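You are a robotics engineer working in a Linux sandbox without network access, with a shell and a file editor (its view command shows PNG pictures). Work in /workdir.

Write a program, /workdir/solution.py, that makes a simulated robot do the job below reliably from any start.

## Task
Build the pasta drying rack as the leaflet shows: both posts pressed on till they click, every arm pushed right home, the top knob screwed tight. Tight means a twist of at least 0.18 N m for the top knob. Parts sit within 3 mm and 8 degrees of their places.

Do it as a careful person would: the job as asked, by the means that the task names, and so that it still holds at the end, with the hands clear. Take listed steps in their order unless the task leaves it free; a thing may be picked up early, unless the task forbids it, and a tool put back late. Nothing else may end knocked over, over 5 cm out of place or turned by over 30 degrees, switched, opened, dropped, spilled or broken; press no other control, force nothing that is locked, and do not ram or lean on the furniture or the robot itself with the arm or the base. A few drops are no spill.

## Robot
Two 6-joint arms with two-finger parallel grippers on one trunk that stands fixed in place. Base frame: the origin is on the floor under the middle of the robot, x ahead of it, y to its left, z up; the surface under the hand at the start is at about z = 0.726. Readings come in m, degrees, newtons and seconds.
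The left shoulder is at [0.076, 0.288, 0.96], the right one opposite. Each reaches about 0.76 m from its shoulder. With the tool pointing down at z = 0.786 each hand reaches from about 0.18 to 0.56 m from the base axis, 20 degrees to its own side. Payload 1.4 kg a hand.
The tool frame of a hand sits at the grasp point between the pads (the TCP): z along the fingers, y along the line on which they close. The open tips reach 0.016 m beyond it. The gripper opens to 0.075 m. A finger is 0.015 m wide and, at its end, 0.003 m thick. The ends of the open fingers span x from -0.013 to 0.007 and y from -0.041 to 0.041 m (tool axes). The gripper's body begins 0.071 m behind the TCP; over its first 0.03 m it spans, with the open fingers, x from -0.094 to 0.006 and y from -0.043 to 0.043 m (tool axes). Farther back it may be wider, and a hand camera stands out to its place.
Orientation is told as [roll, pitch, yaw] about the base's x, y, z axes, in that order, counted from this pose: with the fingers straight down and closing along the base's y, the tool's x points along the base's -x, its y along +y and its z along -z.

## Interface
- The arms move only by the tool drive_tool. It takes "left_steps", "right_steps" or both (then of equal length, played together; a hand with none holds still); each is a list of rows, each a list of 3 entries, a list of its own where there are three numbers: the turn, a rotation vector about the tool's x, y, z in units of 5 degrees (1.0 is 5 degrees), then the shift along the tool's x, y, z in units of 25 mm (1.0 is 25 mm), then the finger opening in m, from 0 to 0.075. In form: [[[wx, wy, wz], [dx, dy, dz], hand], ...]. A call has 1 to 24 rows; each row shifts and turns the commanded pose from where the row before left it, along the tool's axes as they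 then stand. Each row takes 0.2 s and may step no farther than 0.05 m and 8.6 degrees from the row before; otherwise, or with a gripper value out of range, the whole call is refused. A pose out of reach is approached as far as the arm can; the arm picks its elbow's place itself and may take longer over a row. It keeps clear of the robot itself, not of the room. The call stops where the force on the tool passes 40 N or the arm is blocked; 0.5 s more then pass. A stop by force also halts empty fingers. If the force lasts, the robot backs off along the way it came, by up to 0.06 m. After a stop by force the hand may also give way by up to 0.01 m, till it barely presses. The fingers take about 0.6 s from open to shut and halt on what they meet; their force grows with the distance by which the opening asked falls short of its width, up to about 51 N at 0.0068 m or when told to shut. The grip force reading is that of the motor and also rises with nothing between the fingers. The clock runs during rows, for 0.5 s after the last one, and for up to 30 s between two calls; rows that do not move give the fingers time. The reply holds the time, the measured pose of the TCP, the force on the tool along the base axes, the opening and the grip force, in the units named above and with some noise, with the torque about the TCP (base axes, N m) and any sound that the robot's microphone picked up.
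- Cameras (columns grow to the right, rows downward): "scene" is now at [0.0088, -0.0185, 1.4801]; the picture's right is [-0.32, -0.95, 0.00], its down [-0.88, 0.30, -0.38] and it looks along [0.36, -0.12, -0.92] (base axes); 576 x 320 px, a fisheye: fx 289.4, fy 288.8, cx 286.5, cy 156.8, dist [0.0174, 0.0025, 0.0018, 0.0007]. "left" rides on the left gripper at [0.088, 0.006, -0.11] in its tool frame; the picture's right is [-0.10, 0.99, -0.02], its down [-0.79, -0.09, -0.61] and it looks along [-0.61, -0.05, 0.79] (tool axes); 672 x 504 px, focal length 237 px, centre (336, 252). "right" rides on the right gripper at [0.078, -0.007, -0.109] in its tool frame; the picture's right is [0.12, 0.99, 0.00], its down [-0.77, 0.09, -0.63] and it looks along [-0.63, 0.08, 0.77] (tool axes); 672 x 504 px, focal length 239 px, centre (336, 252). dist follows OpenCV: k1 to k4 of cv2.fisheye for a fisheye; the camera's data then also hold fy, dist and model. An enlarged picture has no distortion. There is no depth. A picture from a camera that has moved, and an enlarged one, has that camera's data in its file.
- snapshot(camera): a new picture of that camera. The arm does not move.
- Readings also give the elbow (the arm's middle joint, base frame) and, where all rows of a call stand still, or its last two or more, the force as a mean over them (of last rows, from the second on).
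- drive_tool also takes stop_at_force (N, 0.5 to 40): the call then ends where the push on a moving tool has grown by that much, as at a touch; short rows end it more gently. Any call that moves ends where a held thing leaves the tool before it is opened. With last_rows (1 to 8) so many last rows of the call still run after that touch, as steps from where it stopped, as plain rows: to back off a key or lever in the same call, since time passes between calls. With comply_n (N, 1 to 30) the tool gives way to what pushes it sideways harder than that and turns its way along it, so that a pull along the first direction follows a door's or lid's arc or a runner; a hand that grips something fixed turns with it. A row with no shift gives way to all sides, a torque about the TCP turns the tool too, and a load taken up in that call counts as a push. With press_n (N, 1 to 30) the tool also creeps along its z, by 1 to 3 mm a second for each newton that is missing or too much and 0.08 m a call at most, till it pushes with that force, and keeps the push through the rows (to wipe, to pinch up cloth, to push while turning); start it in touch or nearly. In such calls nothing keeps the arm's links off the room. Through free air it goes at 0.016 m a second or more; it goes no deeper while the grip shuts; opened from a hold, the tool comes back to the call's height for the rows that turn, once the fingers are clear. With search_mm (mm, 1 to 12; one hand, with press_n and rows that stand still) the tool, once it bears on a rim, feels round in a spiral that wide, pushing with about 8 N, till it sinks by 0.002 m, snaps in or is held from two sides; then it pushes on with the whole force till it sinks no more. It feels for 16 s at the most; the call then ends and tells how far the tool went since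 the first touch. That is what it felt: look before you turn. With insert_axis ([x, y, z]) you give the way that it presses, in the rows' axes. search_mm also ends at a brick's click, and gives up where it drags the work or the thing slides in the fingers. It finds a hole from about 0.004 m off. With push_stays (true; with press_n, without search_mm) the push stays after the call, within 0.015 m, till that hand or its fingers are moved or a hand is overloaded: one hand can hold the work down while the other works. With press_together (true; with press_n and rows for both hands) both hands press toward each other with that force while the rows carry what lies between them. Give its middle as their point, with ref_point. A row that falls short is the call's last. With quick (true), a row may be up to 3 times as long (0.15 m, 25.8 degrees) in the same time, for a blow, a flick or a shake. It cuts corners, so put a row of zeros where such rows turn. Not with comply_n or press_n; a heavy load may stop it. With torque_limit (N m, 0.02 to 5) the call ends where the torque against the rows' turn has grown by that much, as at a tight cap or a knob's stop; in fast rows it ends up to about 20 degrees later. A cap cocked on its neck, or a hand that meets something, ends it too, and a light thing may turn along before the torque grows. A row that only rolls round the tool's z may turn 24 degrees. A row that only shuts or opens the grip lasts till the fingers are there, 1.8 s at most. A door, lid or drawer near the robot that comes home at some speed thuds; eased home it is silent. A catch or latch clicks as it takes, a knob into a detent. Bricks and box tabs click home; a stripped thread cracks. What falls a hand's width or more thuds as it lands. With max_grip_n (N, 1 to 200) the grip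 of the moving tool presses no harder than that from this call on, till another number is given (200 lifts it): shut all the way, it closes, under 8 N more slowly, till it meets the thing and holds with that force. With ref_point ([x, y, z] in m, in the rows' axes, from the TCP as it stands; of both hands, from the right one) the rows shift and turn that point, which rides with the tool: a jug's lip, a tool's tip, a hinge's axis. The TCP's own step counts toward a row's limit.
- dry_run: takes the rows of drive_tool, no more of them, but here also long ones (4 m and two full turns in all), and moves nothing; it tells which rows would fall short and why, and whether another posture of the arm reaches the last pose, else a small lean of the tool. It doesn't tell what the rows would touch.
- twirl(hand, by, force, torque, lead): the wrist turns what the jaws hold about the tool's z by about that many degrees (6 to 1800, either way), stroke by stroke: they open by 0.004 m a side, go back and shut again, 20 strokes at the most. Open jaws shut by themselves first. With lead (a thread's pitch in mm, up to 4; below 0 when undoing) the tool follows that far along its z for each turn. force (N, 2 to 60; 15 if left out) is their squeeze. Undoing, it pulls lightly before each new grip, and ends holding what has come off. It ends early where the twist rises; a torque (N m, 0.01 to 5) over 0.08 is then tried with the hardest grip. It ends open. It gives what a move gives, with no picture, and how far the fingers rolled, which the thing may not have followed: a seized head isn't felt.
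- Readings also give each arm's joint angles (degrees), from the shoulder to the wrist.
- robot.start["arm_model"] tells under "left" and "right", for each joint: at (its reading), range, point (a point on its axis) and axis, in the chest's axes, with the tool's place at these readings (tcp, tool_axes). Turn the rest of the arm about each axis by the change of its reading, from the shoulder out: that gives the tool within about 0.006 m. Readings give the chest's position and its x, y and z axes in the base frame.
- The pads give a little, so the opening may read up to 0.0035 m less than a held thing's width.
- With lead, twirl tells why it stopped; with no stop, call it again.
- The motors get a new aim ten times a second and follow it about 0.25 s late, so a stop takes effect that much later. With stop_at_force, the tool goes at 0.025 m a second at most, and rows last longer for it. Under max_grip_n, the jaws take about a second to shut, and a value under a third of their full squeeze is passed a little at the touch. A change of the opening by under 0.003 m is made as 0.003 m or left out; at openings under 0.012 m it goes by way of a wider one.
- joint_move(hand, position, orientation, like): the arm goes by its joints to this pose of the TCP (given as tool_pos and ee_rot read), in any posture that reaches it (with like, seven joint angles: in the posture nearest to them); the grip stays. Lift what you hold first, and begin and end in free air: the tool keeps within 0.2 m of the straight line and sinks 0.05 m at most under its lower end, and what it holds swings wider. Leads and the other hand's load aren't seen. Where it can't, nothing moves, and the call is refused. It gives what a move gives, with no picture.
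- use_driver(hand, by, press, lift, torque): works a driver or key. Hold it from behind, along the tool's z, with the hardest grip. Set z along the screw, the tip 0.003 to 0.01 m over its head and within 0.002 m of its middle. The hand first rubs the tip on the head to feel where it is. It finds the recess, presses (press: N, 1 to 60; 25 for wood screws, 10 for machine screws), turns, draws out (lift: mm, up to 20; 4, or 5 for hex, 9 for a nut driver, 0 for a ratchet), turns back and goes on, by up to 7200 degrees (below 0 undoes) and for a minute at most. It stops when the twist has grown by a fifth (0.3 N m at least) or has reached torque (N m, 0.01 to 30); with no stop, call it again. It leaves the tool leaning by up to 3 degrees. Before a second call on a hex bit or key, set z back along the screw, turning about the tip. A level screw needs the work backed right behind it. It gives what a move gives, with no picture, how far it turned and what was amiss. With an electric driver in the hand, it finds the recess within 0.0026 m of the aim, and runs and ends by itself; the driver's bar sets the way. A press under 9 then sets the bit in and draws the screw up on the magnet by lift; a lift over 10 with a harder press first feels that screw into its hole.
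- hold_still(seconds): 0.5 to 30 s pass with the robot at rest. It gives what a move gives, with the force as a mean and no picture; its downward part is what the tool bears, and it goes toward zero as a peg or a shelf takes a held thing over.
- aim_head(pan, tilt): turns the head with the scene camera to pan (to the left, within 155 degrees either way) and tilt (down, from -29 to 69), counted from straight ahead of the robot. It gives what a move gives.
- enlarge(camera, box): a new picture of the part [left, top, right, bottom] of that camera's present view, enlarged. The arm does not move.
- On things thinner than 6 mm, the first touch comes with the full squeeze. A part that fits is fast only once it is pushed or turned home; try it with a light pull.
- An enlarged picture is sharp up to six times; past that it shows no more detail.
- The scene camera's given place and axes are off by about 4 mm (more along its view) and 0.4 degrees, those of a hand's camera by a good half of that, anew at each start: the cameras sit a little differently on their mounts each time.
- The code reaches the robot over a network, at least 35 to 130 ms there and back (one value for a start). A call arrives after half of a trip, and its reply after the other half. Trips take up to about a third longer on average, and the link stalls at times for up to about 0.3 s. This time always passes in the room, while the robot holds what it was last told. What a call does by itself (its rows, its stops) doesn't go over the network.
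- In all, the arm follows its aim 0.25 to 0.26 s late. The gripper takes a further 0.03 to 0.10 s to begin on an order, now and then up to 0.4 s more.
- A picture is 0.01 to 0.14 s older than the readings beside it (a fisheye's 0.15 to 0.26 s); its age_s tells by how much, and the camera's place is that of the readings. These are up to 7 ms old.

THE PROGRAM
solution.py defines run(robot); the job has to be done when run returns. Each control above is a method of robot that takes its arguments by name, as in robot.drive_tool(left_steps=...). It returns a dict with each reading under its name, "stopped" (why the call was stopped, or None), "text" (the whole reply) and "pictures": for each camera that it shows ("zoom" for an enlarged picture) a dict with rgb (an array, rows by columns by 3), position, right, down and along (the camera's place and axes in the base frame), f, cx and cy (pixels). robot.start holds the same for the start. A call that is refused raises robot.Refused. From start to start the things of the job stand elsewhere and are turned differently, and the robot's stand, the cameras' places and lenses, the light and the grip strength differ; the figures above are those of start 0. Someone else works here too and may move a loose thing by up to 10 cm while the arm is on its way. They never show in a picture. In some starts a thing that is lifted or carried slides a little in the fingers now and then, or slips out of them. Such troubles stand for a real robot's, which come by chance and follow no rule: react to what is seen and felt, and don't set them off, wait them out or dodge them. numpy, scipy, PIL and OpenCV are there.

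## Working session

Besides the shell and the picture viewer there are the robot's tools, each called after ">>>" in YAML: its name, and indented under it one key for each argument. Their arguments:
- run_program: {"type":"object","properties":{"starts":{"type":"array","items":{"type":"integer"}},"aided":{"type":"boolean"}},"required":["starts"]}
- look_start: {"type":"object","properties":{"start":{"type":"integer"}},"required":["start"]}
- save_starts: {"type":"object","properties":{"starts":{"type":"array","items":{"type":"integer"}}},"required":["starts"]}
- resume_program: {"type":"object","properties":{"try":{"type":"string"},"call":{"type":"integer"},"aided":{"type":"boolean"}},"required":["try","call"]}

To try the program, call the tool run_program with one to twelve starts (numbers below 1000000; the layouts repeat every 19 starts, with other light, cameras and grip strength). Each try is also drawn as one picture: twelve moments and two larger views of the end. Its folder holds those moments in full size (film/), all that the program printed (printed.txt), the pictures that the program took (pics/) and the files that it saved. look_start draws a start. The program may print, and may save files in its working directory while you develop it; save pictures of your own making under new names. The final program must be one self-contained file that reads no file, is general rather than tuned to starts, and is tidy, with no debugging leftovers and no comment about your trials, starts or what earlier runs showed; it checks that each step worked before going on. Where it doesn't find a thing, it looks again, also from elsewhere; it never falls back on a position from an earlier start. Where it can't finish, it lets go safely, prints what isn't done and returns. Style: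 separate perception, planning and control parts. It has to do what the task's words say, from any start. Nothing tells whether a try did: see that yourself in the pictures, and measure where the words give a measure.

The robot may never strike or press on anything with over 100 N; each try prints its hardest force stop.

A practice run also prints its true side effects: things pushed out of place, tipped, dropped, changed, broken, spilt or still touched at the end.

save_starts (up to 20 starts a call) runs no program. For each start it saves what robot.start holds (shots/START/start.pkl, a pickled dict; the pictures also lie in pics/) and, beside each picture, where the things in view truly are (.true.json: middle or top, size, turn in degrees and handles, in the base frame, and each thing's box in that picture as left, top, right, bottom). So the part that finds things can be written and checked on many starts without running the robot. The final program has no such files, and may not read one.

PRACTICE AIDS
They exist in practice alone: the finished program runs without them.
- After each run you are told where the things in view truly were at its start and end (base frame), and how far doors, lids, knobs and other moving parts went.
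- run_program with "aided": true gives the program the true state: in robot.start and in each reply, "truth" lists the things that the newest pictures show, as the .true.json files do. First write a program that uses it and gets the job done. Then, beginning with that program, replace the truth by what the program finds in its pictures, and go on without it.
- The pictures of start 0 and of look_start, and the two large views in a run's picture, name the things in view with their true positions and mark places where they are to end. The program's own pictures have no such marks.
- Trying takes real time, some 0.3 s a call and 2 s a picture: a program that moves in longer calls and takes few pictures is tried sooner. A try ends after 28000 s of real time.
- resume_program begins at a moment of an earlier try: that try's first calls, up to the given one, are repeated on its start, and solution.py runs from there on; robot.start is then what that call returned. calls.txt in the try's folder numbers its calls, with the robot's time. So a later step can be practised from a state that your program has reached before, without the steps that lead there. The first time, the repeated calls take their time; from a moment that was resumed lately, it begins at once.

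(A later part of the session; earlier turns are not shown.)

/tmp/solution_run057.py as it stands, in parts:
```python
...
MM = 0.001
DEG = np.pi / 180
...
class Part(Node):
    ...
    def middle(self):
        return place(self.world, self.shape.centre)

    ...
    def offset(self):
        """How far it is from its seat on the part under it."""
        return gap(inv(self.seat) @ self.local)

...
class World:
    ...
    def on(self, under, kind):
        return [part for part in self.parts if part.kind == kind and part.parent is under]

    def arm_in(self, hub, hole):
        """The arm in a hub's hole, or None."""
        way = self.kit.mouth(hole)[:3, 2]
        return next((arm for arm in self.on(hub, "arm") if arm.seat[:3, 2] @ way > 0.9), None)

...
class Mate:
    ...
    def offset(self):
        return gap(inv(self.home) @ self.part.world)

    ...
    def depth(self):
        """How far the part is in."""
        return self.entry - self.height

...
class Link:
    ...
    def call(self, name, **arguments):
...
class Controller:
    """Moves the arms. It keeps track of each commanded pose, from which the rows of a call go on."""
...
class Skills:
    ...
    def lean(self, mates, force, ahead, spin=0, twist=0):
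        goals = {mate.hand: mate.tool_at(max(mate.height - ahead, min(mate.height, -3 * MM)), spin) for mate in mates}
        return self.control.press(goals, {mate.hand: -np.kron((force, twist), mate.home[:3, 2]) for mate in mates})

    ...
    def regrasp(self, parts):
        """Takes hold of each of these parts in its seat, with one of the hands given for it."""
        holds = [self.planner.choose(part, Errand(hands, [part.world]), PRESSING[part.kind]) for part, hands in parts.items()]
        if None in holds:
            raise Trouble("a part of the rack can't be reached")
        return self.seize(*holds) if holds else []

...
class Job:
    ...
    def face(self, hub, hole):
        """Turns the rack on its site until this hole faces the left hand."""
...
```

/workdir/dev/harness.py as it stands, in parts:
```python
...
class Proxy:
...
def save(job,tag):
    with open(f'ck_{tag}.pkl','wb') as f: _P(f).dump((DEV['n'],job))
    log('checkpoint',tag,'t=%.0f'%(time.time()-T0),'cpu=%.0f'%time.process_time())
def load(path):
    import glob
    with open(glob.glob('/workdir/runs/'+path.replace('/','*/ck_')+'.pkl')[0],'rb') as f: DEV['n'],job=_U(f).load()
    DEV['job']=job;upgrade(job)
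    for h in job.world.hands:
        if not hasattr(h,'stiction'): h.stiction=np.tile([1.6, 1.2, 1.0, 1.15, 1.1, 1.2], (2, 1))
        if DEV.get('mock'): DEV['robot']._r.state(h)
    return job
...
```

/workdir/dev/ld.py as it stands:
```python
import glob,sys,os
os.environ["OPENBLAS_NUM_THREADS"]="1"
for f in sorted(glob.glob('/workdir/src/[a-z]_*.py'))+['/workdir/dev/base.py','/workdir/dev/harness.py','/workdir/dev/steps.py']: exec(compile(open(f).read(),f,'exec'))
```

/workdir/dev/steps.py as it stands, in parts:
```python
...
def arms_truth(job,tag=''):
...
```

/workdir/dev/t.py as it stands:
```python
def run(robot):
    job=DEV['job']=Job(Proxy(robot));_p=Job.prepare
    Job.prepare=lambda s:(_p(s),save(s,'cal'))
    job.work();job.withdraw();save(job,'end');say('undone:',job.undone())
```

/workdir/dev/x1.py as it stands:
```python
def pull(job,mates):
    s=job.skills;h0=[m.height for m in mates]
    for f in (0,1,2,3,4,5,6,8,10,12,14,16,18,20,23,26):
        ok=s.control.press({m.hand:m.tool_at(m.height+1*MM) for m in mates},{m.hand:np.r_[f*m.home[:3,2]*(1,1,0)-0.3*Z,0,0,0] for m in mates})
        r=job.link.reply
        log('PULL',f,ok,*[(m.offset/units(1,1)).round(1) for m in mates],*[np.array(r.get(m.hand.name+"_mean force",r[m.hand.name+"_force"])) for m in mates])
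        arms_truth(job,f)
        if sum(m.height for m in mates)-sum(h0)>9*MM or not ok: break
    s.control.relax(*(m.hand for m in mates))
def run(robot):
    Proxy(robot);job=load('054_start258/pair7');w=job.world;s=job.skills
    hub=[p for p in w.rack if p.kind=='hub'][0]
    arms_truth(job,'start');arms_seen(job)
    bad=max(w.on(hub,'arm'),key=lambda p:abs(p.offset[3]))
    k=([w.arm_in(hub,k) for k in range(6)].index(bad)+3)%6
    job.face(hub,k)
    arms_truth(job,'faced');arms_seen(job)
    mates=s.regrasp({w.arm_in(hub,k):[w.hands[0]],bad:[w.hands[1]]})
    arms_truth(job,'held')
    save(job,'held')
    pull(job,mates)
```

>>> resume_program:
  try: "054_start258"
  call: 347
  aided: true

```text
start 258: the program ran to its end; ended at 674 s after 46 calls; force stops 0; side effects: rack arm0 is still touched; rack arm6 is still touched; picture: runs/058_start258/film.png
truly, at the start (base frame, m): rack foot middle [0.336, -0.074, 0.757], turned 144.0 degrees; six-sided hub middle [0.578, -0.024, 0.75], turned 126.0 degrees; drying arm middle [0.396, 0.072, 0.755], turned 171.0 degrees; drying arm middle [0.402, 0.112, 0.755], turned 171.0 degrees; drying arm middle [0.409, 0.152, 0.755], turned 171.0 degrees; drying arm middle [0.415, 0.192, 0.755], turned 171.0 degrees; drying arm middle [0.421, 0.233, 0.755], turned 171.0 degrees; drying arm middle [0.427, 0.273, 0.755], turned 171.0 degrees; six-sided hub middle [0.495, -0.377, 0.753], turned 27.0 degrees; drying arm middle [0.35, -0.235, 0.755], turned -9.0 degrees; drying arm middle [0.344, -0.275, 0.755], turned 171.0 degrees; drying arm middle [0.338, -0.315, 0.755], turned 171.0 degrees; drying arm middle [0.332, -0.356, 0.755], turned 171.0 degrees; drying arm middle [0.326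, -0.396, 0.755], turned 171.0 degrees; drying arm middle [0.32, -0.436, 0.755], turned 171.0 degrees; long post middle [0.493, -0.1, 0.754], turned -9.0 degrees
truly, at the end (base frame, m): rack foot middle [0.348, -0.063, 0.757], turned 146.0 degrees; six-sided hub middle [0.578, -0.024, 0.75], turned 125.0 degrees; drying arm middle [0.362, 0.021, 0.924], turned 80.0 degrees; drying arm middle [0.427, -0.033, 0.924], turned 21.0 degrees; drying arm middle [0.409, 0.152, 0.755], turned 171.0 degrees; drying arm middle [0.415, 0.192, 0.755], turned 171.0 degrees; drying arm middle [0.421, 0.233, 0.755], turned 171.0 degrees; drying arm middle [0.427, 0.273, 0.755], turned 171.0 degrees; six-sided hub middle [0.348, -0.063, 0.918], turned 80.0 degrees; drying arm middle [0.332, -0.156, 0.924], turned 80.0 degrees; drying arm middle [0.27, -0.095, 0.923], turned -157.0 degrees; drying arm middle [0.338, -0.315, 0.755], turned 171.0 degrees; drying arm middle [0.332, -0.356, 0.755], turned 171.0 degrees; drying arm middle [0.326, -0.396, 0.755], turned 171.0 degrees; drying arm middle [0.32, -0.436, 0.755], turned 171.0 degrees; long post middle [0.348, -0.063, 0.851], turned -96.0 degrees
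```

```bash
cd /workdir; W=220 dev/lg 058 | grep -v "snapshot"
```

```text
#348 TRUTH start [0.35, -0.065, 0.918] 0 @138 r83.6 y-0.2 z6 a0 t7 e24 | @78 r83.5 y-0.1 z6 a0 t9 e26 | @-39 r84.5 y1.9 z5 a2 t23 e26 | @-101 r84.7 y-0.9 z6 a-1 t29 e28
#348 SEEN @139 0.1 0.1 0.6 | @-100 -0.3 -0.3 0.6 | @79 0.4 -0.4 0.4 | @-37 2.6 1.5 0.9
#348 face -59.45385447345858 [-1.512 -2.036 -0. ]
#348 hold hub right 0.5 17.9 tilt 150 72 [0.347 -0.059 0.918]
#352 rack 0.93(897)/0.94(864) [347.2 -58.5 756.3] lon0.6 arm0.6 arm0.9 arm0.8 arm0.9 hub0.2
#354 take hub (([0.8, -0.6, 0.3, -0.2, -0. , 0.2]), 0.0536)
#364 rack 0.93(874)/0.94(631) [342.1 -59.9 756.3] lon0.6 arm0.7 arm1.1 arm1.2 arm0.9 hub0.0
#366 face -0.7892911960093637 [3.287 -0.857 -0. ]
#367 TRUTH faced [0.345, -0.067, 0.918] 0 @79 r84.3 y-0.4 z6 a0 t7 e24 | @20 r84.2 y0.2 z6 a0 t9 e26 | @-98 r84.8 y2.8 z5 a2 t23 e26 | @-159 r84.5 y1.2 z6 a1 t26 e27
#367 SEEN @80 0.0 -0.2 0.7 | @-158 1.5 0.8 1.1 | @20 0.1 0.1 1.2 | @-97 1.8 0.5 0.9
#367 hold arm left 0.8 121.8 tilt 210 29 [0.356 0.023 0.924]
#369 hold arm right 0.8 120.9 tilt 130 29 [0.331 -0.143 0.923]
#374 rack 0.94(665)/0.91(732)/0.94(953) [342. -59.9 756.3] lon0.6 arm0.8 arm1.1 arm0.5 arm0.9 hub0.1
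#379 take arm (([0.3, 0.1, -0.8, -0.2, 0.2, 0.2]), 0.0103) (([-0.2, -0.7, -0.1, -0.1, 0.2, 0.1]), 0.0103)
#380 TRUTH held [0.345, -0.067, 0.918] 0 @79 r84.3 y-0.4 z6 a0 t7 e24 | @20 r84.2 y0.2 z6 a0 t9 e26 | @-98 r84.8 y2.8 z5 a3 t23 e26 | @-159 r84.5 y1.2 z6 a1 t25 e27
#380 checkpoint held t=1159 cpu=3
#381 PULL 0 True [0.2 -1.4 2.2 0.1 -0.2 -0.1] [0.8 0.8 2.3 -0.2 -0.1 0.3] [4.76 -0.94 2.4 ] [3.92 -0.38 0.87]
#382 TRUTH 0 [0.345, -0.067, 0.918] 0 @79 r84.3 y-0.4 z6 a0 t7 e24 | @20 r84.2 y0.2 z6 a0 t9 e26 | @-99 r84.2 y0.6 z5 a1 t23 e26 | @-159 r84.5 y1.2 z5 a1 t25 e27
#383 PULL 1 True [-0.1 -1. 2.3 0.1 -0.1 -0.3] [0.5 0.3 2.5 -0.2 -0. 0.2] [5.62 -2.77 1.48] [3.74 1.94 -0.08]
#384 TRUTH 1 [0.345, -0.067, 0.918] 0 @79 r84.3 y-0.4 z6 a0 t7 e24 | @20 r84.2 y0.2 z6 a0 t9 e26 | @-99 r84.2 y0.6 z5 a0 t23 e26 | @-158 r84.8 y2.1 z5 a2 t24 e26
#385 PULL 2 True [0.3 -0.5 2.4 0.1 -0.1 -0.2] [0.4 0.1 2.6 -0.2 -0. 0.1] [0.67 -4.93 0.21] [2.77 4.05 -0.41]
#386 TRUTH 2 [0.345, -0.067, 0.918] 0 @79 r84.3 y-0.4 z6 a0 t7 e24 | @20 r84.2 y0.2 z6 a0 t9 e26 | @-100 r85.3 y-0.2 z5 a0 t23 e26 | @-158 r84.8 y2.1 z5 a2 t23 e26
#387 PULL 3 True [0.2 -0.5 2.5 0.1 -0.1 -0.3] [0.5 0.2 2.7 -0.1 -0.1 0.1] [0.37 -4.62 0.18] [4.93 3.91 0.22]
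#388 TRUTH 3 [0.345, -0.067, 0.918] 0 @79 r84.3 y-0.4 z6 a0 t7 e24 | @20 r84.2 y0.2 z6 a0 t9 e26 | @-100 r85.3 y-0.2 z5 a0 t23 e25 | @-158 r84.8 y2.1 z5 a2 t23 e26
#389 PULL 4 True [0. 0.1 2.6 0.2 -0. -0.1] [0.4 -0.4 3. -0.2 -0.1 -0.1] [0.05 -6.4 -0.07] [3.41 6.18 -0.01]
#390 TRUTH 4 [0.344, -0.067, 0.918] 0 @79 r84.3 y-0.4 z6 a0 t7 e24 | @19 r85.1 y-0.1 z6 a0 t9 e26 | @-99 r85.2 y0.8 z5 a0 t23 e25 | @-158 r84.8 y2.1 z5 a2 t23 e25
#391 PULL 5 True [1.9 -2.8 7.2 -0.6 -0.3 0.1] [1.8 2.9 7.7 0.6 -0.3 -0. ] [1.47 -3.48 0.8 ] [2.62 1.61 0.34]
#392 TRUTH 5 [0.348, -0.063, 0.918] 0 @80 r85.2 y0.8 z6 a0 t7 e24 | @20 r84.5 y1.2 z6 a1 t9 e25 | @-99 r94.4 y0.4 z6 a0 t23 e25 | @-157 r84.2 y3.4 z5 a3 t23 e25
```

```bash
cd /workdir
python - <<'E'
s=open('dev/x1.py').read()
open('dev/steps.py','a').write(s[:s.index('def run')])
E
cat > dev/x2.py <<'E'
def run(robot):
    Proxy(robot);job=load('054_start258/pair7');w=job.world;s=job.skills
    hub=[p for p in w.rack if p.kind=='hub'][0]
    arms_truth(job,'start')
    for i in range(2):
        job.link.call('hold_still',seconds=25);arms_truth(job,'waited')
    bad=max(w.on(hub,'arm'),key=lambda p:abs(p.offset[3]))
    k=([w.arm_in(hub,k) for k in range(6)].index(bad)+3)%6
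    d=Controller._drive
    def drive(c,poses):
        d(c,poses);arms_truth(job,'w%.0f n%d'%(w.hands[1].width/MM,len(list(poses.values())[0])))
    Controller._drive=drive
    job.face(hub,k)
    for i in range(3):
        job.link.call('hold_still',seconds=10);arms_truth(job,'waited')
E
dev/mk dev/x2.py
```

```text
(no output)
```

>>> resume_program:
  try: "054_start258"
  call: 347
  aided: true

```text
start 258: the program ran to its end; ended at 727 s after 35 calls; force stops 0; side effects: none; picture: runs/059_start258/film.png
truly, at the start (base frame, m): rack foot middle [0.336, -0.074, 0.757], turned 144.0 degrees; six-sided hub middle [0.578, -0.024, 0.75], turned 126.0 degrees; drying arm middle [0.396, 0.072, 0.755], turned 171.0 degrees; drying arm middle [0.402, 0.112, 0.755], turned 171.0 degrees; drying arm middle [0.409, 0.152, 0.755], turned 171.0 degrees; drying arm middle [0.415, 0.192, 0.755], turned 171.0 degrees; drying arm middle [0.421, 0.233, 0.755], turned 171.0 degrees; drying arm middle [0.427, 0.273, 0.755], turned 171.0 degrees; six-sided hub middle [0.495, -0.377, 0.753], turned 27.0 degrees; drying arm middle [0.35, -0.235, 0.755], turned -9.0 degrees; drying arm middle [0.344, -0.275, 0.755], turned 171.0 degrees; drying arm middle [0.338, -0.315, 0.755], turned 171.0 degrees; drying arm middle [0.332, -0.356, 0.755], turned 171.0 degrees; drying arm middle [0.326, -0.396, 0.755], turned 171.0 degrees; drying arm middle [0.32, -0.436, 0.755], turned 171.0 degrees; long post middle [0.493, -0.1, 0.754], turned -9.0 degrees
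truly, at the end (base frame, m): rack foot middle [0.345, -0.066, 0.757], turned 146.0 degrees; six-sided hub middle [0.578, -0.024, 0.75], turned 125.0 degrees; drying arm middle [0.36, 0.017, 0.924], turned 80.0 degrees; drying arm middle [0.424, -0.038, 0.924], turned 20.0 degrees; drying arm middle [0.409, 0.152, 0.755], turned 171.0 degrees; drying arm middle [0.415, 0.192, 0.755], turned 171.0 degrees; drying arm middle [0.421, 0.233, 0.755], turned 171.0 degrees; drying arm middle [0.427, 0.273, 0.755], turned 171.0 degrees; six-sided hub middle [0.345, -0.066, 0.918], turned 80.0 degrees; drying arm middle [0.332, -0.15, 0.923], turned 82.0 degrees; drying arm middle [0.265, -0.096, 0.924], turned -160.0 degrees; drying arm middle [0.338, -0.315, 0.755], turned 171.0 degrees; drying arm middle [0.332, -0.356, 0.755], turned 171.0 degrees; drying arm middle [0.326, -0.396, 0.755], turned 171.0 degrees; drying arm middle [0.32, -0.436, 0.755], turned 171.0 degrees; long post middle [0.345, -0.066, 0.851], turned -97.0 degrees
```

```bash
cd /workdir; W=220 dev/lg 059 | grep TRUTH
```

```text
#348 TRUTH start [0.35, -0.065, 0.918] 0 @138 r83.6 y-0.2 z6 a0 t7 e24 | @78 r83.5 y-0.1 z6 a0 t9 e26 | @-39 r84.5 y1.9 z5 a2 t23 e26 | @-101 r84.7 y-0.9 z6 a-1 t29 e28
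#350 TRUTH waited [0.35, -0.065, 0.918] 0 @138 r83.6 y-0.2 z6 a0 t7 e24 | @78 r83.5 y-0.1 z6 a0 t9 e26 | @-39 r84.5 y1.9 z5 a2 t23 e26 | @-101 r84.7 y-0.9 z6 a-1 t29 e28
#352 TRUTH waited [0.35, -0.065, 0.918] 0 @138 r83.6 y-0.2 z6 a0 t7 e24 | @78 r83.5 y-0.1 z6 a0 t9 e26 | @-39 r84.5 y1.9 z5 a2 t23 e26 | @-101 r84.7 y-0.9 z6 a-1 t29 e28
#354 TRUTH w72 n25 [0.35, -0.065, 0.918] 0 @138 r83.6 y-0.2 z6 a0 t7 e24 | @78 r83.5 y-0.1 z6 a0 t9 e26 | @-101 r84.7 y-0.9 z6 a-1 t29 e28
#359 TRUTH w72 n10 [0.35, -0.065, 0.918] 0 @138 r83.6 y-0.2 z6 a0 t7 e24 | @78 r83.5 y-0.1 z6 a0 t9 e26 | @-101 r84.7 y-0.9 z6 a-1 t29 e28
#361 TRUTH w54 n4 [0.349, -0.066, 0.918] 0 @138 r85.0 y-0.3 z6 a-1 t7 e24 | @79 r84.5 y0.1 z6 a0 t9 e26 | @-100 r84.5 y0.1 z6 a0 t28 e28
#363 TRUTH w54 n25 [0.345, -0.066, 0.918] 0 @79 r84.3 y-0.4 z6 a0 t7 e24 | @20 r84.2 y0.2 z6 a0 t9 e26 | @-98 r85.0 y1.8 z5 a2 t23 e26 | @-160 r85.1 y-0.1 z6 a0 t28 e28
#365 TRUTH w54 n2 [0.345, -0.066, 0.918] 0 @79 r84.3 y-0.4 z6 a0 t7 e24 | @19 r83.8 y-0.7 z6 a0 t9 e26 | @-98 r85.0 y1.8 z5 a2 t23 e26 | @-160 r85.1 y-0.1 z6 a0 t28 e28
#367 TRUTH w54 n5 [0.345, -0.066, 0.918] 0 @79 r84.3 y-0.4 z6 a0 t7 e24 | @19 r83.8 y-0.7 z6 a0 t9 e26 | @-98 r85.0 y1.8 z5 a2 t23 e26 | @-160 r85.1 y-0.1 z6 a0 t28 e28
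#369 TRUTH w70 n4 [0.345, -0.066, 0.918] 0 @79 r84.3 y-0.4 z6 a0 t7 e24 | @19 r83.8 y-0.7 z6 a0 t9 e26 | @-98 r85.0 y1.8 z5 a2 t23 e26 | @-159 r85.4 y0.8 z6 a0 t27 e27
#371 TRUTH w70 n10 [0.345, -0.066, 0.918] 0 @79 r84.3 y-0.4 z6 a0 t7 e24 | @19 r83.8 y-0.7 z6 a0 t9 e26 | @-98 r85.0 y1.8 z5 a2 t23 e26 | @-159 r85.4 y0.8 z6 a0 t27 e27
#375 TRUTH w70 n18 [0.345, -0.066, 0.918] 0 @79 r84.3 y-0.4 z6 a0 t7 e24 | @19 r83.8 y-0.7 z6 a0 t9 e26 | @-98 r85.0 y1.8 z5 a2 t23 e26 | @-159 r85.4 y0.8 z6 a0 t27 e27
#378 TRUTH waited [0.345, -0.066, 0.918] 0 @79 r84.3 y-0.4 z6 a0 t7 e24 | @19 r83.8 y-0.7 z6 a0 t9 e26 | @-98 r85.0 y1.8 z5 a2 t23 e26 | @-159 r85.4 y0.8 z6 a0 t27 e27
#380 TRUTH waited [0.345, -0.066, 0.918] 0 @79 r84.3 y-0.4 z6 a0 t7 e24 | @19 r83.8 y-0.7 z6 a0 t9 e26 | @-98 r85.0 y1.8 z5 a2 t23 e26 | @-159 r85.4 y0.8 z6 a0 t27 e27
#382 TRUTH waited [0.345, -0.066, 0.918] 0 @79 r84.3 y-0.4 z6 a0 t7 e24 | @19 r83.8 y-0.7 z6 a0 t9 e26 | @-98 r85.0 y1.8 z5 a2 t23 e26 | @-159 r85.4 y0.8 z6 a0 t27 e27
```

```bash
cd /workdir && cat >> dev/steps.py <<'E'
def facing(job):
    w=job.world;hub=max([p for p in w.rack if p.kind=='hub'],key=lambda p:p.middle[2])
    return hub,{max(w.on(hub,'arm'),key=lambda p:h.side*p.middle[1]):[h] for h in w.hands}
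def twist_test(job,mates,tag):
    for sp in (6,-6,0):
        job.skills.lean(mates,0,0,sp*DEG);arms_truth(job,'%s twist %d'%(tag,sp))
E
cat > dev/x3.py <<'E'
def run(robot):
    Proxy(robot);job=load('054_start258/pair7');w=job.world;s=job.skills
    hub,two=facing(job)
    mates=s.regrasp(two)
    save(job,'held')
    arms_truth(job,'held')
    twist_test(job,mates,'before')
    for F in (6,10,14,18,22,26):
        for share in (0.4,0.7,1): s.lean(mates,share*F,1*MM)
        arms_truth(job,'F%d'%F)
        for share in (0.5,0): s.lean(mates,share*F,0)
        twist_test(job,mates,'F%d'%F)
    pull(job,mates)
E
dev/mk dev/x3.py;  python dev/mock.py dev/x3.py 2>&1 | tail -3
```

```text
(no output)
```

>>> resume_program:
  try: "054_start258"
  call: 347
  aided: true

```text
start 258: the program ran to its end; ended at 724 s after 98 calls; force stops 0; side effects: rack arm1 is still touched; rack arm7 is still touched; picture: runs/060_start258/film.png
truly, at the start (base frame, m): rack foot middle [0.336, -0.074, 0.757], turned 144.0 degrees; six-sided hub middle [0.578, -0.024, 0.75], turned 126.0 degrees; drying arm middle [0.396, 0.072, 0.755], turned 171.0 degrees; drying arm middle [0.402, 0.112, 0.755], turned 171.0 degrees; drying arm middle [0.409, 0.152, 0.755], turned 171.0 degrees; drying arm middle [0.415, 0.192, 0.755], turned 171.0 degrees; drying arm middle [0.421, 0.233, 0.755], turned 171.0 degrees; drying arm middle [0.427, 0.273, 0.755], turned 171.0 degrees; six-sided hub middle [0.495, -0.377, 0.753], turned 27.0 degrees; drying arm middle [0.35, -0.235, 0.755], turned -9.0 degrees; drying arm middle [0.344, -0.275, 0.755], turned 171.0 degrees; drying arm middle [0.338, -0.315, 0.755], turned 171.0 degrees; drying arm middle [0.332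, -0.356, 0.755], turned 171.0 degrees; drying arm middle [0.326, -0.396, 0.755], turned 171.0 degrees; drying arm middle [0.32, -0.436, 0.755], turned 171.0 degrees; long post middle [0.493, -0.1, 0.754], turned -9.0 degrees
truly, at the end (base frame, m): rack foot middle [0.35, -0.063, 0.757], turned -158.0 degrees; six-sided hub middle [0.579, -0.024, 0.75], turned 125.0 degrees; drying arm middle [0.286, -0.007, 0.924], turned 139.0 degrees; drying arm middle [0.366, 0.02, 0.924], turned 78.0 degrees; drying arm middle [0.409, 0.152, 0.755], turned 171.0 degrees; drying arm middle [0.415, 0.192, 0.755], turned 171.0 degrees; drying arm middle [0.421, 0.233, 0.755], turned 171.0 degrees; drying arm middle [0.427, 0.273, 0.755], turned 171.0 degrees; six-sided hub middle [0.35, -0.063, 0.918], turned 139.0 degrees; drying arm middle [0.416, -0.116, 0.923], turned 142.0 degrees; drying arm middle [0.328, -0.165, 0.918], turned -102.0 degrees; drying arm middle [0.338, -0.315, 0.755], turned 171.0 degrees; drying arm middle [0.332, -0.356, 0.755], turned 171.0 degrees; drying arm middle [0.326, -0.396, 0.755], turned 171.0 degrees; drying arm middle [0.32, -0.436, 0.755], turned 171.0 degrees; long post middle [0.35, -0.063, 0.851], turned -41.0 degrees
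```

```bash
cd /workdir && cat > dev/lt <<'E'
#!/bin/sh
# log with only the two facing arms in the truth lines
W=400 /workdir/dev/lg $1 | grep -v snapshot | sed -E 's/@(1[2-7][0-9]|-?[1-5]?[0-9]|-1[2-7][0-9]) [^|]*\|? ?//g' | cut -c1-170
E
chmod +x dev/lt; dev/lt 060
```

```text
#347 hold arm left 0.8 121.8 tilt 210 29 [0.362 0.024 0.924]
#349 hold arm right 1.0 121.8 tilt 210 29 [0.331 -0.141 0.924]
#354 rack 0.92(647)/0.96(632)/0.95(955) [347.3 -58.4 756.3] lon0.6 arm0.4 arm0.9 arm0.7 arm0.4 hub0.1
#357 take arm (([-0.8, 0.1, -0.3, 0. , 0. , 0.1]), 0.0106) (([0.4, -1. , 0.1, 0.2, 0.2, -0.3]), 0.0103)
#357 checkpoint held t=22 cpu=1
#358 TRUTH held [0.35, -0.065, 0.918] 0 @78 r83.5 y1.4 z6 a1 t9 e26 | @-102 r84.9 y-0.3 z6 a0 t29 e28
#359 lean 0 True [1.2 -0.3 1.6 0.1 -0.4 5.7] [0.3 -0.1 1.7 0.3 -0.3 5.5] [-6.77 0.14 -0.19] [3.43 -2.11 1.28]
#360 TRUTH before twist 6 [0.349, -0.066, 0.918] 0 @78 r84.7 y0.6 z6 a0 t6 e25 | @-101 r84.7 y0.6 z6 a0 t34 e27
#361 lean 0 True [-1. 0.3 1.3 -0.2 0.3 -5.3] [0.3 0.6 1.5 -0.2 0. -5.2] [5.97 -0.48 0.83] [-4.37 3.04 -1.16]
#362 TRUTH before twist -6 [0.349, -0.065, 0.918] 1 @78 r84.6 y3.6 z6 a3 t12 e26 | @-101 r83.7 y3.3 z6 a3 t23 e26
#363 lean 0 True [-0.6 -0.1 2. 0.1 0.1 -0.5] [-0. -0.9 1.1 0.2 0. -0.4] [-5.79 0.17 0.06] [4.11 -2.2 0.62]
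#364 TRUTH before twist 0 [0.349, -0.065, 0.918] 1 @78 r83.7 y0.4 z7 a0 t8 e25 | @-102 r84.9 y-0.3 z6 a1 t28 e27
#365 lean 2.4000000000000004 True [-0.6 0.9 0.3 0.3 -0. -0.3] [0.1 -0.8 0.6 0.1 0. -0.2] [-5.65 3. -0.14] [-1.97 -4.11 0.28]
#366 lean 4.199999999999999 True [-0.3 0.3 -0. 0.1 -0. -0.3] [0.3 -0.6 0.6 0.1 -0. -0.3] [3.72 5.77 2.51] [-3.79 -6.28 0.9 ]
#367 lean 6 True [-0.2 0.2 -0.2 0.1 -0. -0.2] [0.2 -0.3 0.6 0.2 -0. -0.3] [-2.34 7.35 0.63] [-4.11 -7.74 -0.23]
#368 TRUTH F6 [0.349, -0.065, 0.918] 0 @77 r84.0 y-0.6 z6 a0 t8 e25 | @-101 r84.7 y0.6 z6 a1 t28 e27
#369 lean 3.0 True [-0.2 -0. 0.2 0. 0. -0.1] [0.1 -0.4 0.9 0.1 0. -0.2] [-3.74 3.3 0.2 ] [-3.37 -1.58 -0.82]
#370 lean 0 True [-0.2 -0.1 0.9 0. -0. -0.2] [0.1 -0.1 1. 0.1 0. -0.1] [-0.61 0.75 0.22] [-3.62 0.66 0.42]
#371 lean 0 True [0.5 -1.2 1.7 0.1 -0.2 4.9] [-0.1 -0.3 1.5 0.3 0.1 5.4] [-6.17 0.66 0.15] [3.52 -2.94 1.1 ]
#372 TRUTH F6 twist 6 [0.349, -0.066, 0.918] 1 @77 r84.0 y-0.6 z7 a0 t5 e25 | @-101 r84.7 y0.6 z6 a0 t33 e27
#373 lean 0 True [-1.3 0.6 1. -0.3 0.5 -5.3] [-0.1 1. 1.8 -0. 0. -5.2] [5.85 -1.15 0.78] [-4.37 3.54 -1.48]
#374 TRUTH F6 twist -6 [0.349, -0.065, 0.918] 1 @78 r84.7 y2.1 z6 a2 t11 e26 | @-100 r84.5 y3.1 z6 a2 t23 e26
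#375 lean 0 True [-0.6 -0.1 1.6 0.1 0.1 -0.4] [-0.2 -0.1 1.7 0.1 0.2 -0.3] [-6.34 0.32 0.63] [4.5 -1.74 0.54]
#376 TRUTH F6 twist 0 [0.349, -0.065, 0.918] 1 @78 r83.7 y0.4 z7 a0 t7 e26 | @-101 r85.7 y0.8 z6 a1 t28 e27
#377 lean 4.0 True [-0.8 0.4 -0.1 0.1 0.1 -0.1] [-0.1 0.1 1. 0.2 -0.2 -0.4] [-1.8 4.83 -0.03] [2.18 -6.29 0.15]
#378 lean 7.0 True [-0.8 0.4 -0.4 -0. 0. -0.1] [-0.2 -0.1 0.7 0.2 -0.1 -0.4] [0.37 8.76 0.68] [-0.41 -8.41 0.81]
#379 lean 10 True [-0.6 0.2 -0.9 -0.1 0. 0.1] [-0.1 -0.1 0.7 0.1 -0.1 -0.3] [-1.28 11.89 0.63] [-3.02 -11.95 0.65]
#380 TRUTH F10 [0.349, -0.065, 0.918] 1 @78 r83.7 y0.4 z7 a1 t7 e26 | @-101 r84.7 y0.6 z6 a1 t28 e28
#381 lean 5.0 True [-0.7 0.2 0.2 -0. 0. -0. ] [-0.3 0. 1. 0.1 -0.1 -0.1] [-3.42 5.53 -0.26] [-1.08 -5.1 0.67]
#382 lean 0 True [-0.6 0.3 0.7 -0. 0.1 -0. ] [-0.1 1. 1.7 0.1 0. 0.2] [-3.38 0.85 -0.08] [-1.11 0.55 -0.01]
#383 lean 0 True [-0.5 -1.1 1. 0. -0.1 4.8] [-0.6 -0. 2. 0.1 0.1 5.6] [-6.34 0.78 -0.05] [3.85 -2.54 1.1 ]
#384 TRUTH F10 twist 6 [0.349, -0.066, 0.918] 1 @77 r84.0 y-0.6 z7 a0 t6 e26 | @-101 r84.7 y0.6 z6 a1 t33 e28
#385 lean 0 True [-1.5 0.7 0.5 -0.3 0.4 -5.2] [0. 1.6 2.2 -0.1 0.1 -5.4] [5.89 -0.12 0.51] [-3.79 3.1 -1.13]
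#386 TRUTH F10 twist -6 [0.349, -0.065, 0.918] 1 @78 r84.7 y0.6 z6 a1 t11 e26 | @-100 r84.5 y1.6 z6 a1 t23 e26
#387 lean 0 True [-0.4 -0.3 1.6 -0.1 0. -0.9] [-0.7 -0.2 2.7 0.1 0.1 -0.3] [-6.14 1.07 -0.24] [3.94 -3.2 1.17]
#388 TRUTH F10 twist 0 [0.349, -0.066, 0.918] 1 @78 r84.7 y0.6 z7 a1 t8 e26 | @-101 r85.7 y0.8 z6 a1 t27 e27
#389 lean 5.6000000000000005 True [-0.9 0.6 -0.4 0.1 -0.1 -0.5] [-0.3 0. 1.9 -0. 0. -0. ] [-5.08 5.14 -0.08] [0.31 -6.49 0.26]
#390 lean 9.799999999999999 True [-0.7 0.2 -0.8 -0. -0.1 -0.4] [0.1 0. 1. -0.1 -0. 0.1] [-3.02 10.94 -0.21] [-0.3 -11.96 0.92]
#391 lean 14 True [-1. -0. -1.4 -0.1 -0.1 -0.4] [0. 0.5 0.7 0. 0. -0. ] [-2.26 15.06 -0.15] [-0.35 -16.01 2.26]
#392 TRUTH F14 [0.349, -0.066, 0.918] 1 @78 r84.7 y0.6 z7 a1 t7 e26 | @-101 r83.5 y1.4 z6 a1 t28 e28
#393 lean 7.0 True [-1. 0.5 -0.5 0. -0. -0.3] [-0.1 0.3 1. -0. 0. -0. ] [-5.34 6.31 0.21] [0.1 -6.36 0.56]
#394 lean 0 True [-0.7 -0.2 1.2 -0.1 -0.1 -0.2] [-0.1 0.8 1.7 0.1 0.1 -0.1] [-5.34 0.22 0.17] [2.52 -1.53 0.75]
#395 lean 0 True [-0.6 -0.7 1.3 0.1 -0. 5.1] [-0.4 -0.3 2.5 0.1 0.1 5.6] [-6.76 -0.48 0.01] [4.32 -2.4 0.86]
#396 TRUTH F14 twist 6 [0.349, -0.067, 0.918] 1 @78 r84.7 y0.6 z7 a0 t6 e26 | @-101 r83.7 y0.4 z6 a1 t33 e28
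#397 lean 0 True [-1.7 1.9 0.9 -0.1 0.6 -5.3] [-0.2 1.2 2.4 -0.1 0.1 -5.1] [5.8 -0.43 0.43] [-3.75 3.23 -1.91]
#398 TRUTH F14 twist -6 [0.349, -0.065, 0.918] 1 @79 r84.5 y0.1 z6 a0 t11 e25 | @-100 r84.5 y0.1 z6 a0 t23 e27
#399 lean 0 True [-0.7 0.6 2. 0. 0.1 -0.5] [-0.3 0.1 2.8 0. 0.1 -0.3] [-6.42 0.9 0.29] [3.94 -2.6 1.04]
#400 TRUTH F14 twist 0 [0.349, -0.065, 0.919] 2 @78 r83.7 y-1.0 z6 a-1 t7 e26 | @-101 r86.7 y-0.5 z5 a0 t27 e27
#401 lean 7.2 True [-1. 1.8 -0.6 0.3 0.1 -0.1] [-0.3 -0.3 1.4 -0.2 0.1 0.1] [-4.83 6.56 -0.04] [1.69 -7.45 0.47]
#402 lean 12.6 True [-0.8 0.9 -1.3 0.1 -0.1 -0.1] [-0.1 0. 1.4 0.3 0.1 -0.3] [1.34 13.96 1.45] [1.48 -15.37 1.99]
#403 lean 18 True [-0.9 -0.2 -2.1 -0.1 0. -0.2] [0. 0.3 1.2 0.2 0. -0.1] [-1.89 19.25 0.48] [-6.28 -17.33 -0.75]
#404 TRUTH F18 [0.349, -0.066, 0.918] 2 @79 r84.5 y0.1 z7 a-1 t7 e26 | @-101 r83.7 y-1.0 z6 a0 t27 e28
#405 lean 9.0 True [-1. 1.2 -1. 0.1 0.1 0. ] [-0.5 0. 1.4 0. 0.2 0.2] [-4.01 9.77 0.19] [-4.91 -6.51 -1.88]
#406 lean 0 True [-1.1 1.2 -0.5 0.1 0. 0.2] [-0.6 -0.1 1.3 0.1 0.2 -0. ] [-3.11 2.35 0.67] [-2.13 0.12 -0.06]
#407 lean 0 True [-0.5 -1. 0.7 -0.1 -0.2 5.2] [-0.4 0.3 2.3 0.3 -0. 5.9] [-6.66 1.3 -0.09] [3.41 -3.42 1.27]
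#408 TRUTH F18 twist 6 [0.349, -0.067, 0.918] 2 @78 r84.7 y-0.9 z7 a-1 t6 e26 | @-101 r83.7 y-1.0 z6 a-1 t33 e28
#409 lean 0 True [-1.3 1.2 0.3 -0.3 0.3 -5.1] [-0.3 2.1 2.6 -0. 0.2 -5.3] [6.01 -0.43 0.46] [-4.26 3.29 -1.78]
#410 TRUTH F18 twist -6 [0.349, -0.066, 0.918] 1 @79 r84.5 y0.1 z6 a0 t11 e26 | @-100 r84.3 y1.1 z6 a0 t22 e26
#411 lean 0 True [-0.5 -0.6 1. 0. -0.1 -0.3] [-0.6 0.3 3. 0.1 0.3 0.1] [-6.59 0.9 0.03] [4.29 -2.83 0.89]
#412 TRUTH F18 twist 0 [0.349, -0.066, 0.918] 1 @78 r83.7 y-1.0 z7 a-1 t7 e26 | @-101 r85.7 y-0.7 z6 a0 t28 e27
#413 lean 8.8 True [-0.9 -0.1 -1.5 -0. -0.1 -0.2] [-0.3 0.7 1.5 -0. 0.2 0.4] [1.26 8.71 1.51] [-1.81 -8.31 -1.02]
#414 lean 15.399999999999999 True [-0.7 -0.7 -2.4 -0.3 -0.1 0.1] [0.1 0.9 1.6 0. 0.1 0.4] [1.46 16.67 1.97] [-2.82 -15.63 0.1 ]
#415 lean 22 True [-0.7 -1.7 -2.9 -0.2 -0. -0.6] [0.4 0.5 1.5 0. 0.1 0.2] [-0.41 21.44 0.63] [-6.36 -20.57 -1.51]
#416 TRUTH F22 [0.349, -0.066, 0.918] 1 @78 r83.7 y0.4 z7 a0 t7 e26 | @-100 r84.5 y1.6 z6 a1 t28 e27
#417 lean 11.0 True [-0.9 -0. -1.5 0.3 -0. -0.6] [0.1 0.2 1.7 -0. 0.1 0.2] [-1.04 10.48 0.14] [-3.98 -8.15 -2.54]
#418 lean 0 True [-0.7 -0.2 0. 0.1 0. -0.2] [-0.5 0.8 2.6 0.1 0.2 0.1] [-3.19 0.87 0.24] [-1.85 1.12 -2.38]
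#419 lean 0 True [-0.6 -0.8 1.2 0.1 -0.3 5.2] [-0.8 0.6 3.3 0.1 0.2 5.6] [-6.33 0.57 0.12] [4.05 -2.51 1.62]
#420 TRUTH F22 twist 6 [0.349, -0.067, 0.918] 1 @78 r84.7 y-0.9 z7 a-1 t6 e26 | @-101 r84.7 y-0.9 z6 a0 t33 e28
#421 lean 0 True [-1.2 1.6 0.8 -0.2 0.4 -5.4] [-0.3 1.8 3.1 -0.1 0.3 -5.4] [5.83 -0.58 0.45] [-4.13 2.99 -1.75]
#422 TRUTH F22 twist -6 [0.349, -0.065, 0.918] 1 @79 r84.5 y0.1 z6 a0 t11 e25 | @-100 r85.5 y0.3 z6 a0 t22 e26
#423 lean 0 True [-0.6 0.1 1.7 0.1 -0. -0.3] [-0.5 0.5 3.9 0. 0. -0.3] [-6.31 0.56 -0.02] [4.04 -3.11 1.07]
#424 TRUTH F22 twist 0 [0.349, -0.065, 0.919] 2 @78 r83.7 y-1.0 z6 a-1 t7 e26 | @-101 r87.7 y-0.3 z5 a0 t27 e27
#425 lean 10.4 True [-0.8 1.1 -1.1 0.2 0.1 -0.3] [-0.4 0.3 1.7 -0.4 0.1 0.3] [-4.48 9.68 0.05] [1.94 -10.07 0.64]
#426 lean 18.2 True [-0.7 0.3 -2.2 0.1 -0. -0.3] [-0.2 0.4 1.5 -0.2 0.1 0.4] [2.29 19.27 0.83] [0.59 -19.05 0.7 ]
#427 lean 26 True [-0.7 -2.4 -3.2 -0.6 0. -0.3] [0.1 1. 1. -0.2 0. 0.4] [3.66 26.96 1.5 ] [-1.8 -27.51 1.96]
#428 TRUTH F26 [0.349, -0.066, 0.918] 1 @78 r84.7 y-0.9 z7 a-1 t7 e26 | @-100 r84.5 y0.1 z6 a0 t28 e28
#429 lean 13.0 True [-0.9 0.5 -1.5 0. 0.1 -0. ] [-0.6 0.4 1.5 -0.1 0.2 0.2] [-1.55 12.66 -0.05] [0.5 -12.52 0.63]
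#430 lean 0 True [-1.1 1.2 -0.6 0. 0.1 0.4] [-0.7 0.6 1.7 -0. 0.2 0. ] [0.13 2.93 0.55] [3. -2.74 0.72]
#431 lean 0 True [-0.6 -0.8 0.6 -0.2 -0.2 5.1] [-0.7 0.9 2.8 0.2 0.1 5.7] [-6.25 0.85 0.29] [3.85 -2.66 1.12]
#432 TRUTH F26 twist 6 [0.349, -0.067, 0.918] 2 @78 r84.7 y-0.9 z7 a-1 t6 e26 | @-100 r84.5 y0.1 z6 a-1 t33 e28
#433 lean 0 True [-1.3 1.6 0.1 0. 0.5 -5.6] [-0.4 1.6 3.2 0.1 0.2 -5.4] [6.19 -0.58 0.31] [-4.14 3.23 -1.55]
#434 TRUTH F26 twist -6 [0.349, -0.066, 0.918] 1 @79 r84.5 y0.1 z6 a0 t11 e26 | @-100 r84.5 y0.1 z6 a0 t22 e26
#435 lean 0 True [-0.7 0.4 0.5 0.1 0. -0.4] [-0.6 0.5 4. 0.1 -0.1 -0.6] [-6.25 1.19 -0.09] [3.88 -2.5 1.1 ]
#436 TRUTH F26 twist 0 [0.349, -0.066, 0.918] 1 @78 r84.7 y-0.9 z7 a-1 t7 e26 | @-101 r86.7 y-0.5 z6 a0 t27 e28
#437 PULL 0 True [-0.8 0. 1.6 0.1 -0. -0.1] [-0.6 1.8 5.5 0.1 0.1 0.6] [-6.34 -0.26 -0.05] [4.23 -0.15 1.41]
#438 TRUTH 0 [0.349, -0.066, 0.918] 1 @78 r84.7 y-0.9 z7 a-1 t7 e26 | @-101 r86.7 y-0.5 z6 a0 t28 e28
#439 PULL 1 True [-1.1 -0.3 1.9 0. 0.2 -0.2] [-0.3 1.9 7.2 0.1 0.1 0.7] [3.12 -1.55 1.66] [-1.23 2.75 0.41]
#440 TRUTH 1 [0.349, -0.066, 0.918] 1 @78 r84.7 y-0.9 z6 a-1 t7 e25 | @-101 r88.6 y-0.1 z6 a0 t28 e27
#441 PULL 2 True [-0.5 -0.1 2.3 0.1 0.2 -0.2] [-0.3 1.3 10.3 0.1 -0. 0.4] [-1.99 -1.81 0.33] [-2.9 3.08 -0.03]
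#442 TRUTH 2 [0.349, -0.066, 0.918] 1 @78 r84.7 y-0.9 z6 a-1 t7 e25 | @-101 r91.8 y-0.5 z7 a0 t28 e28
#443 PULL 3 True [0.3 -0.2 5.3 -0.2 -0. 0.1] [8.3 0.2 18.6 0.6 -1.7 -0.4] [-3.03 -2.31 -0.56] [-3.61 2.71 -0.01]
#444 TRUTH 3 [0.35, -0.063, 0.918] 0 @79 r84.5 y0.1 z6 a-1 t7 e25 | @-102 r104.3 y-2.1 z0 a-1 t27 e31
```

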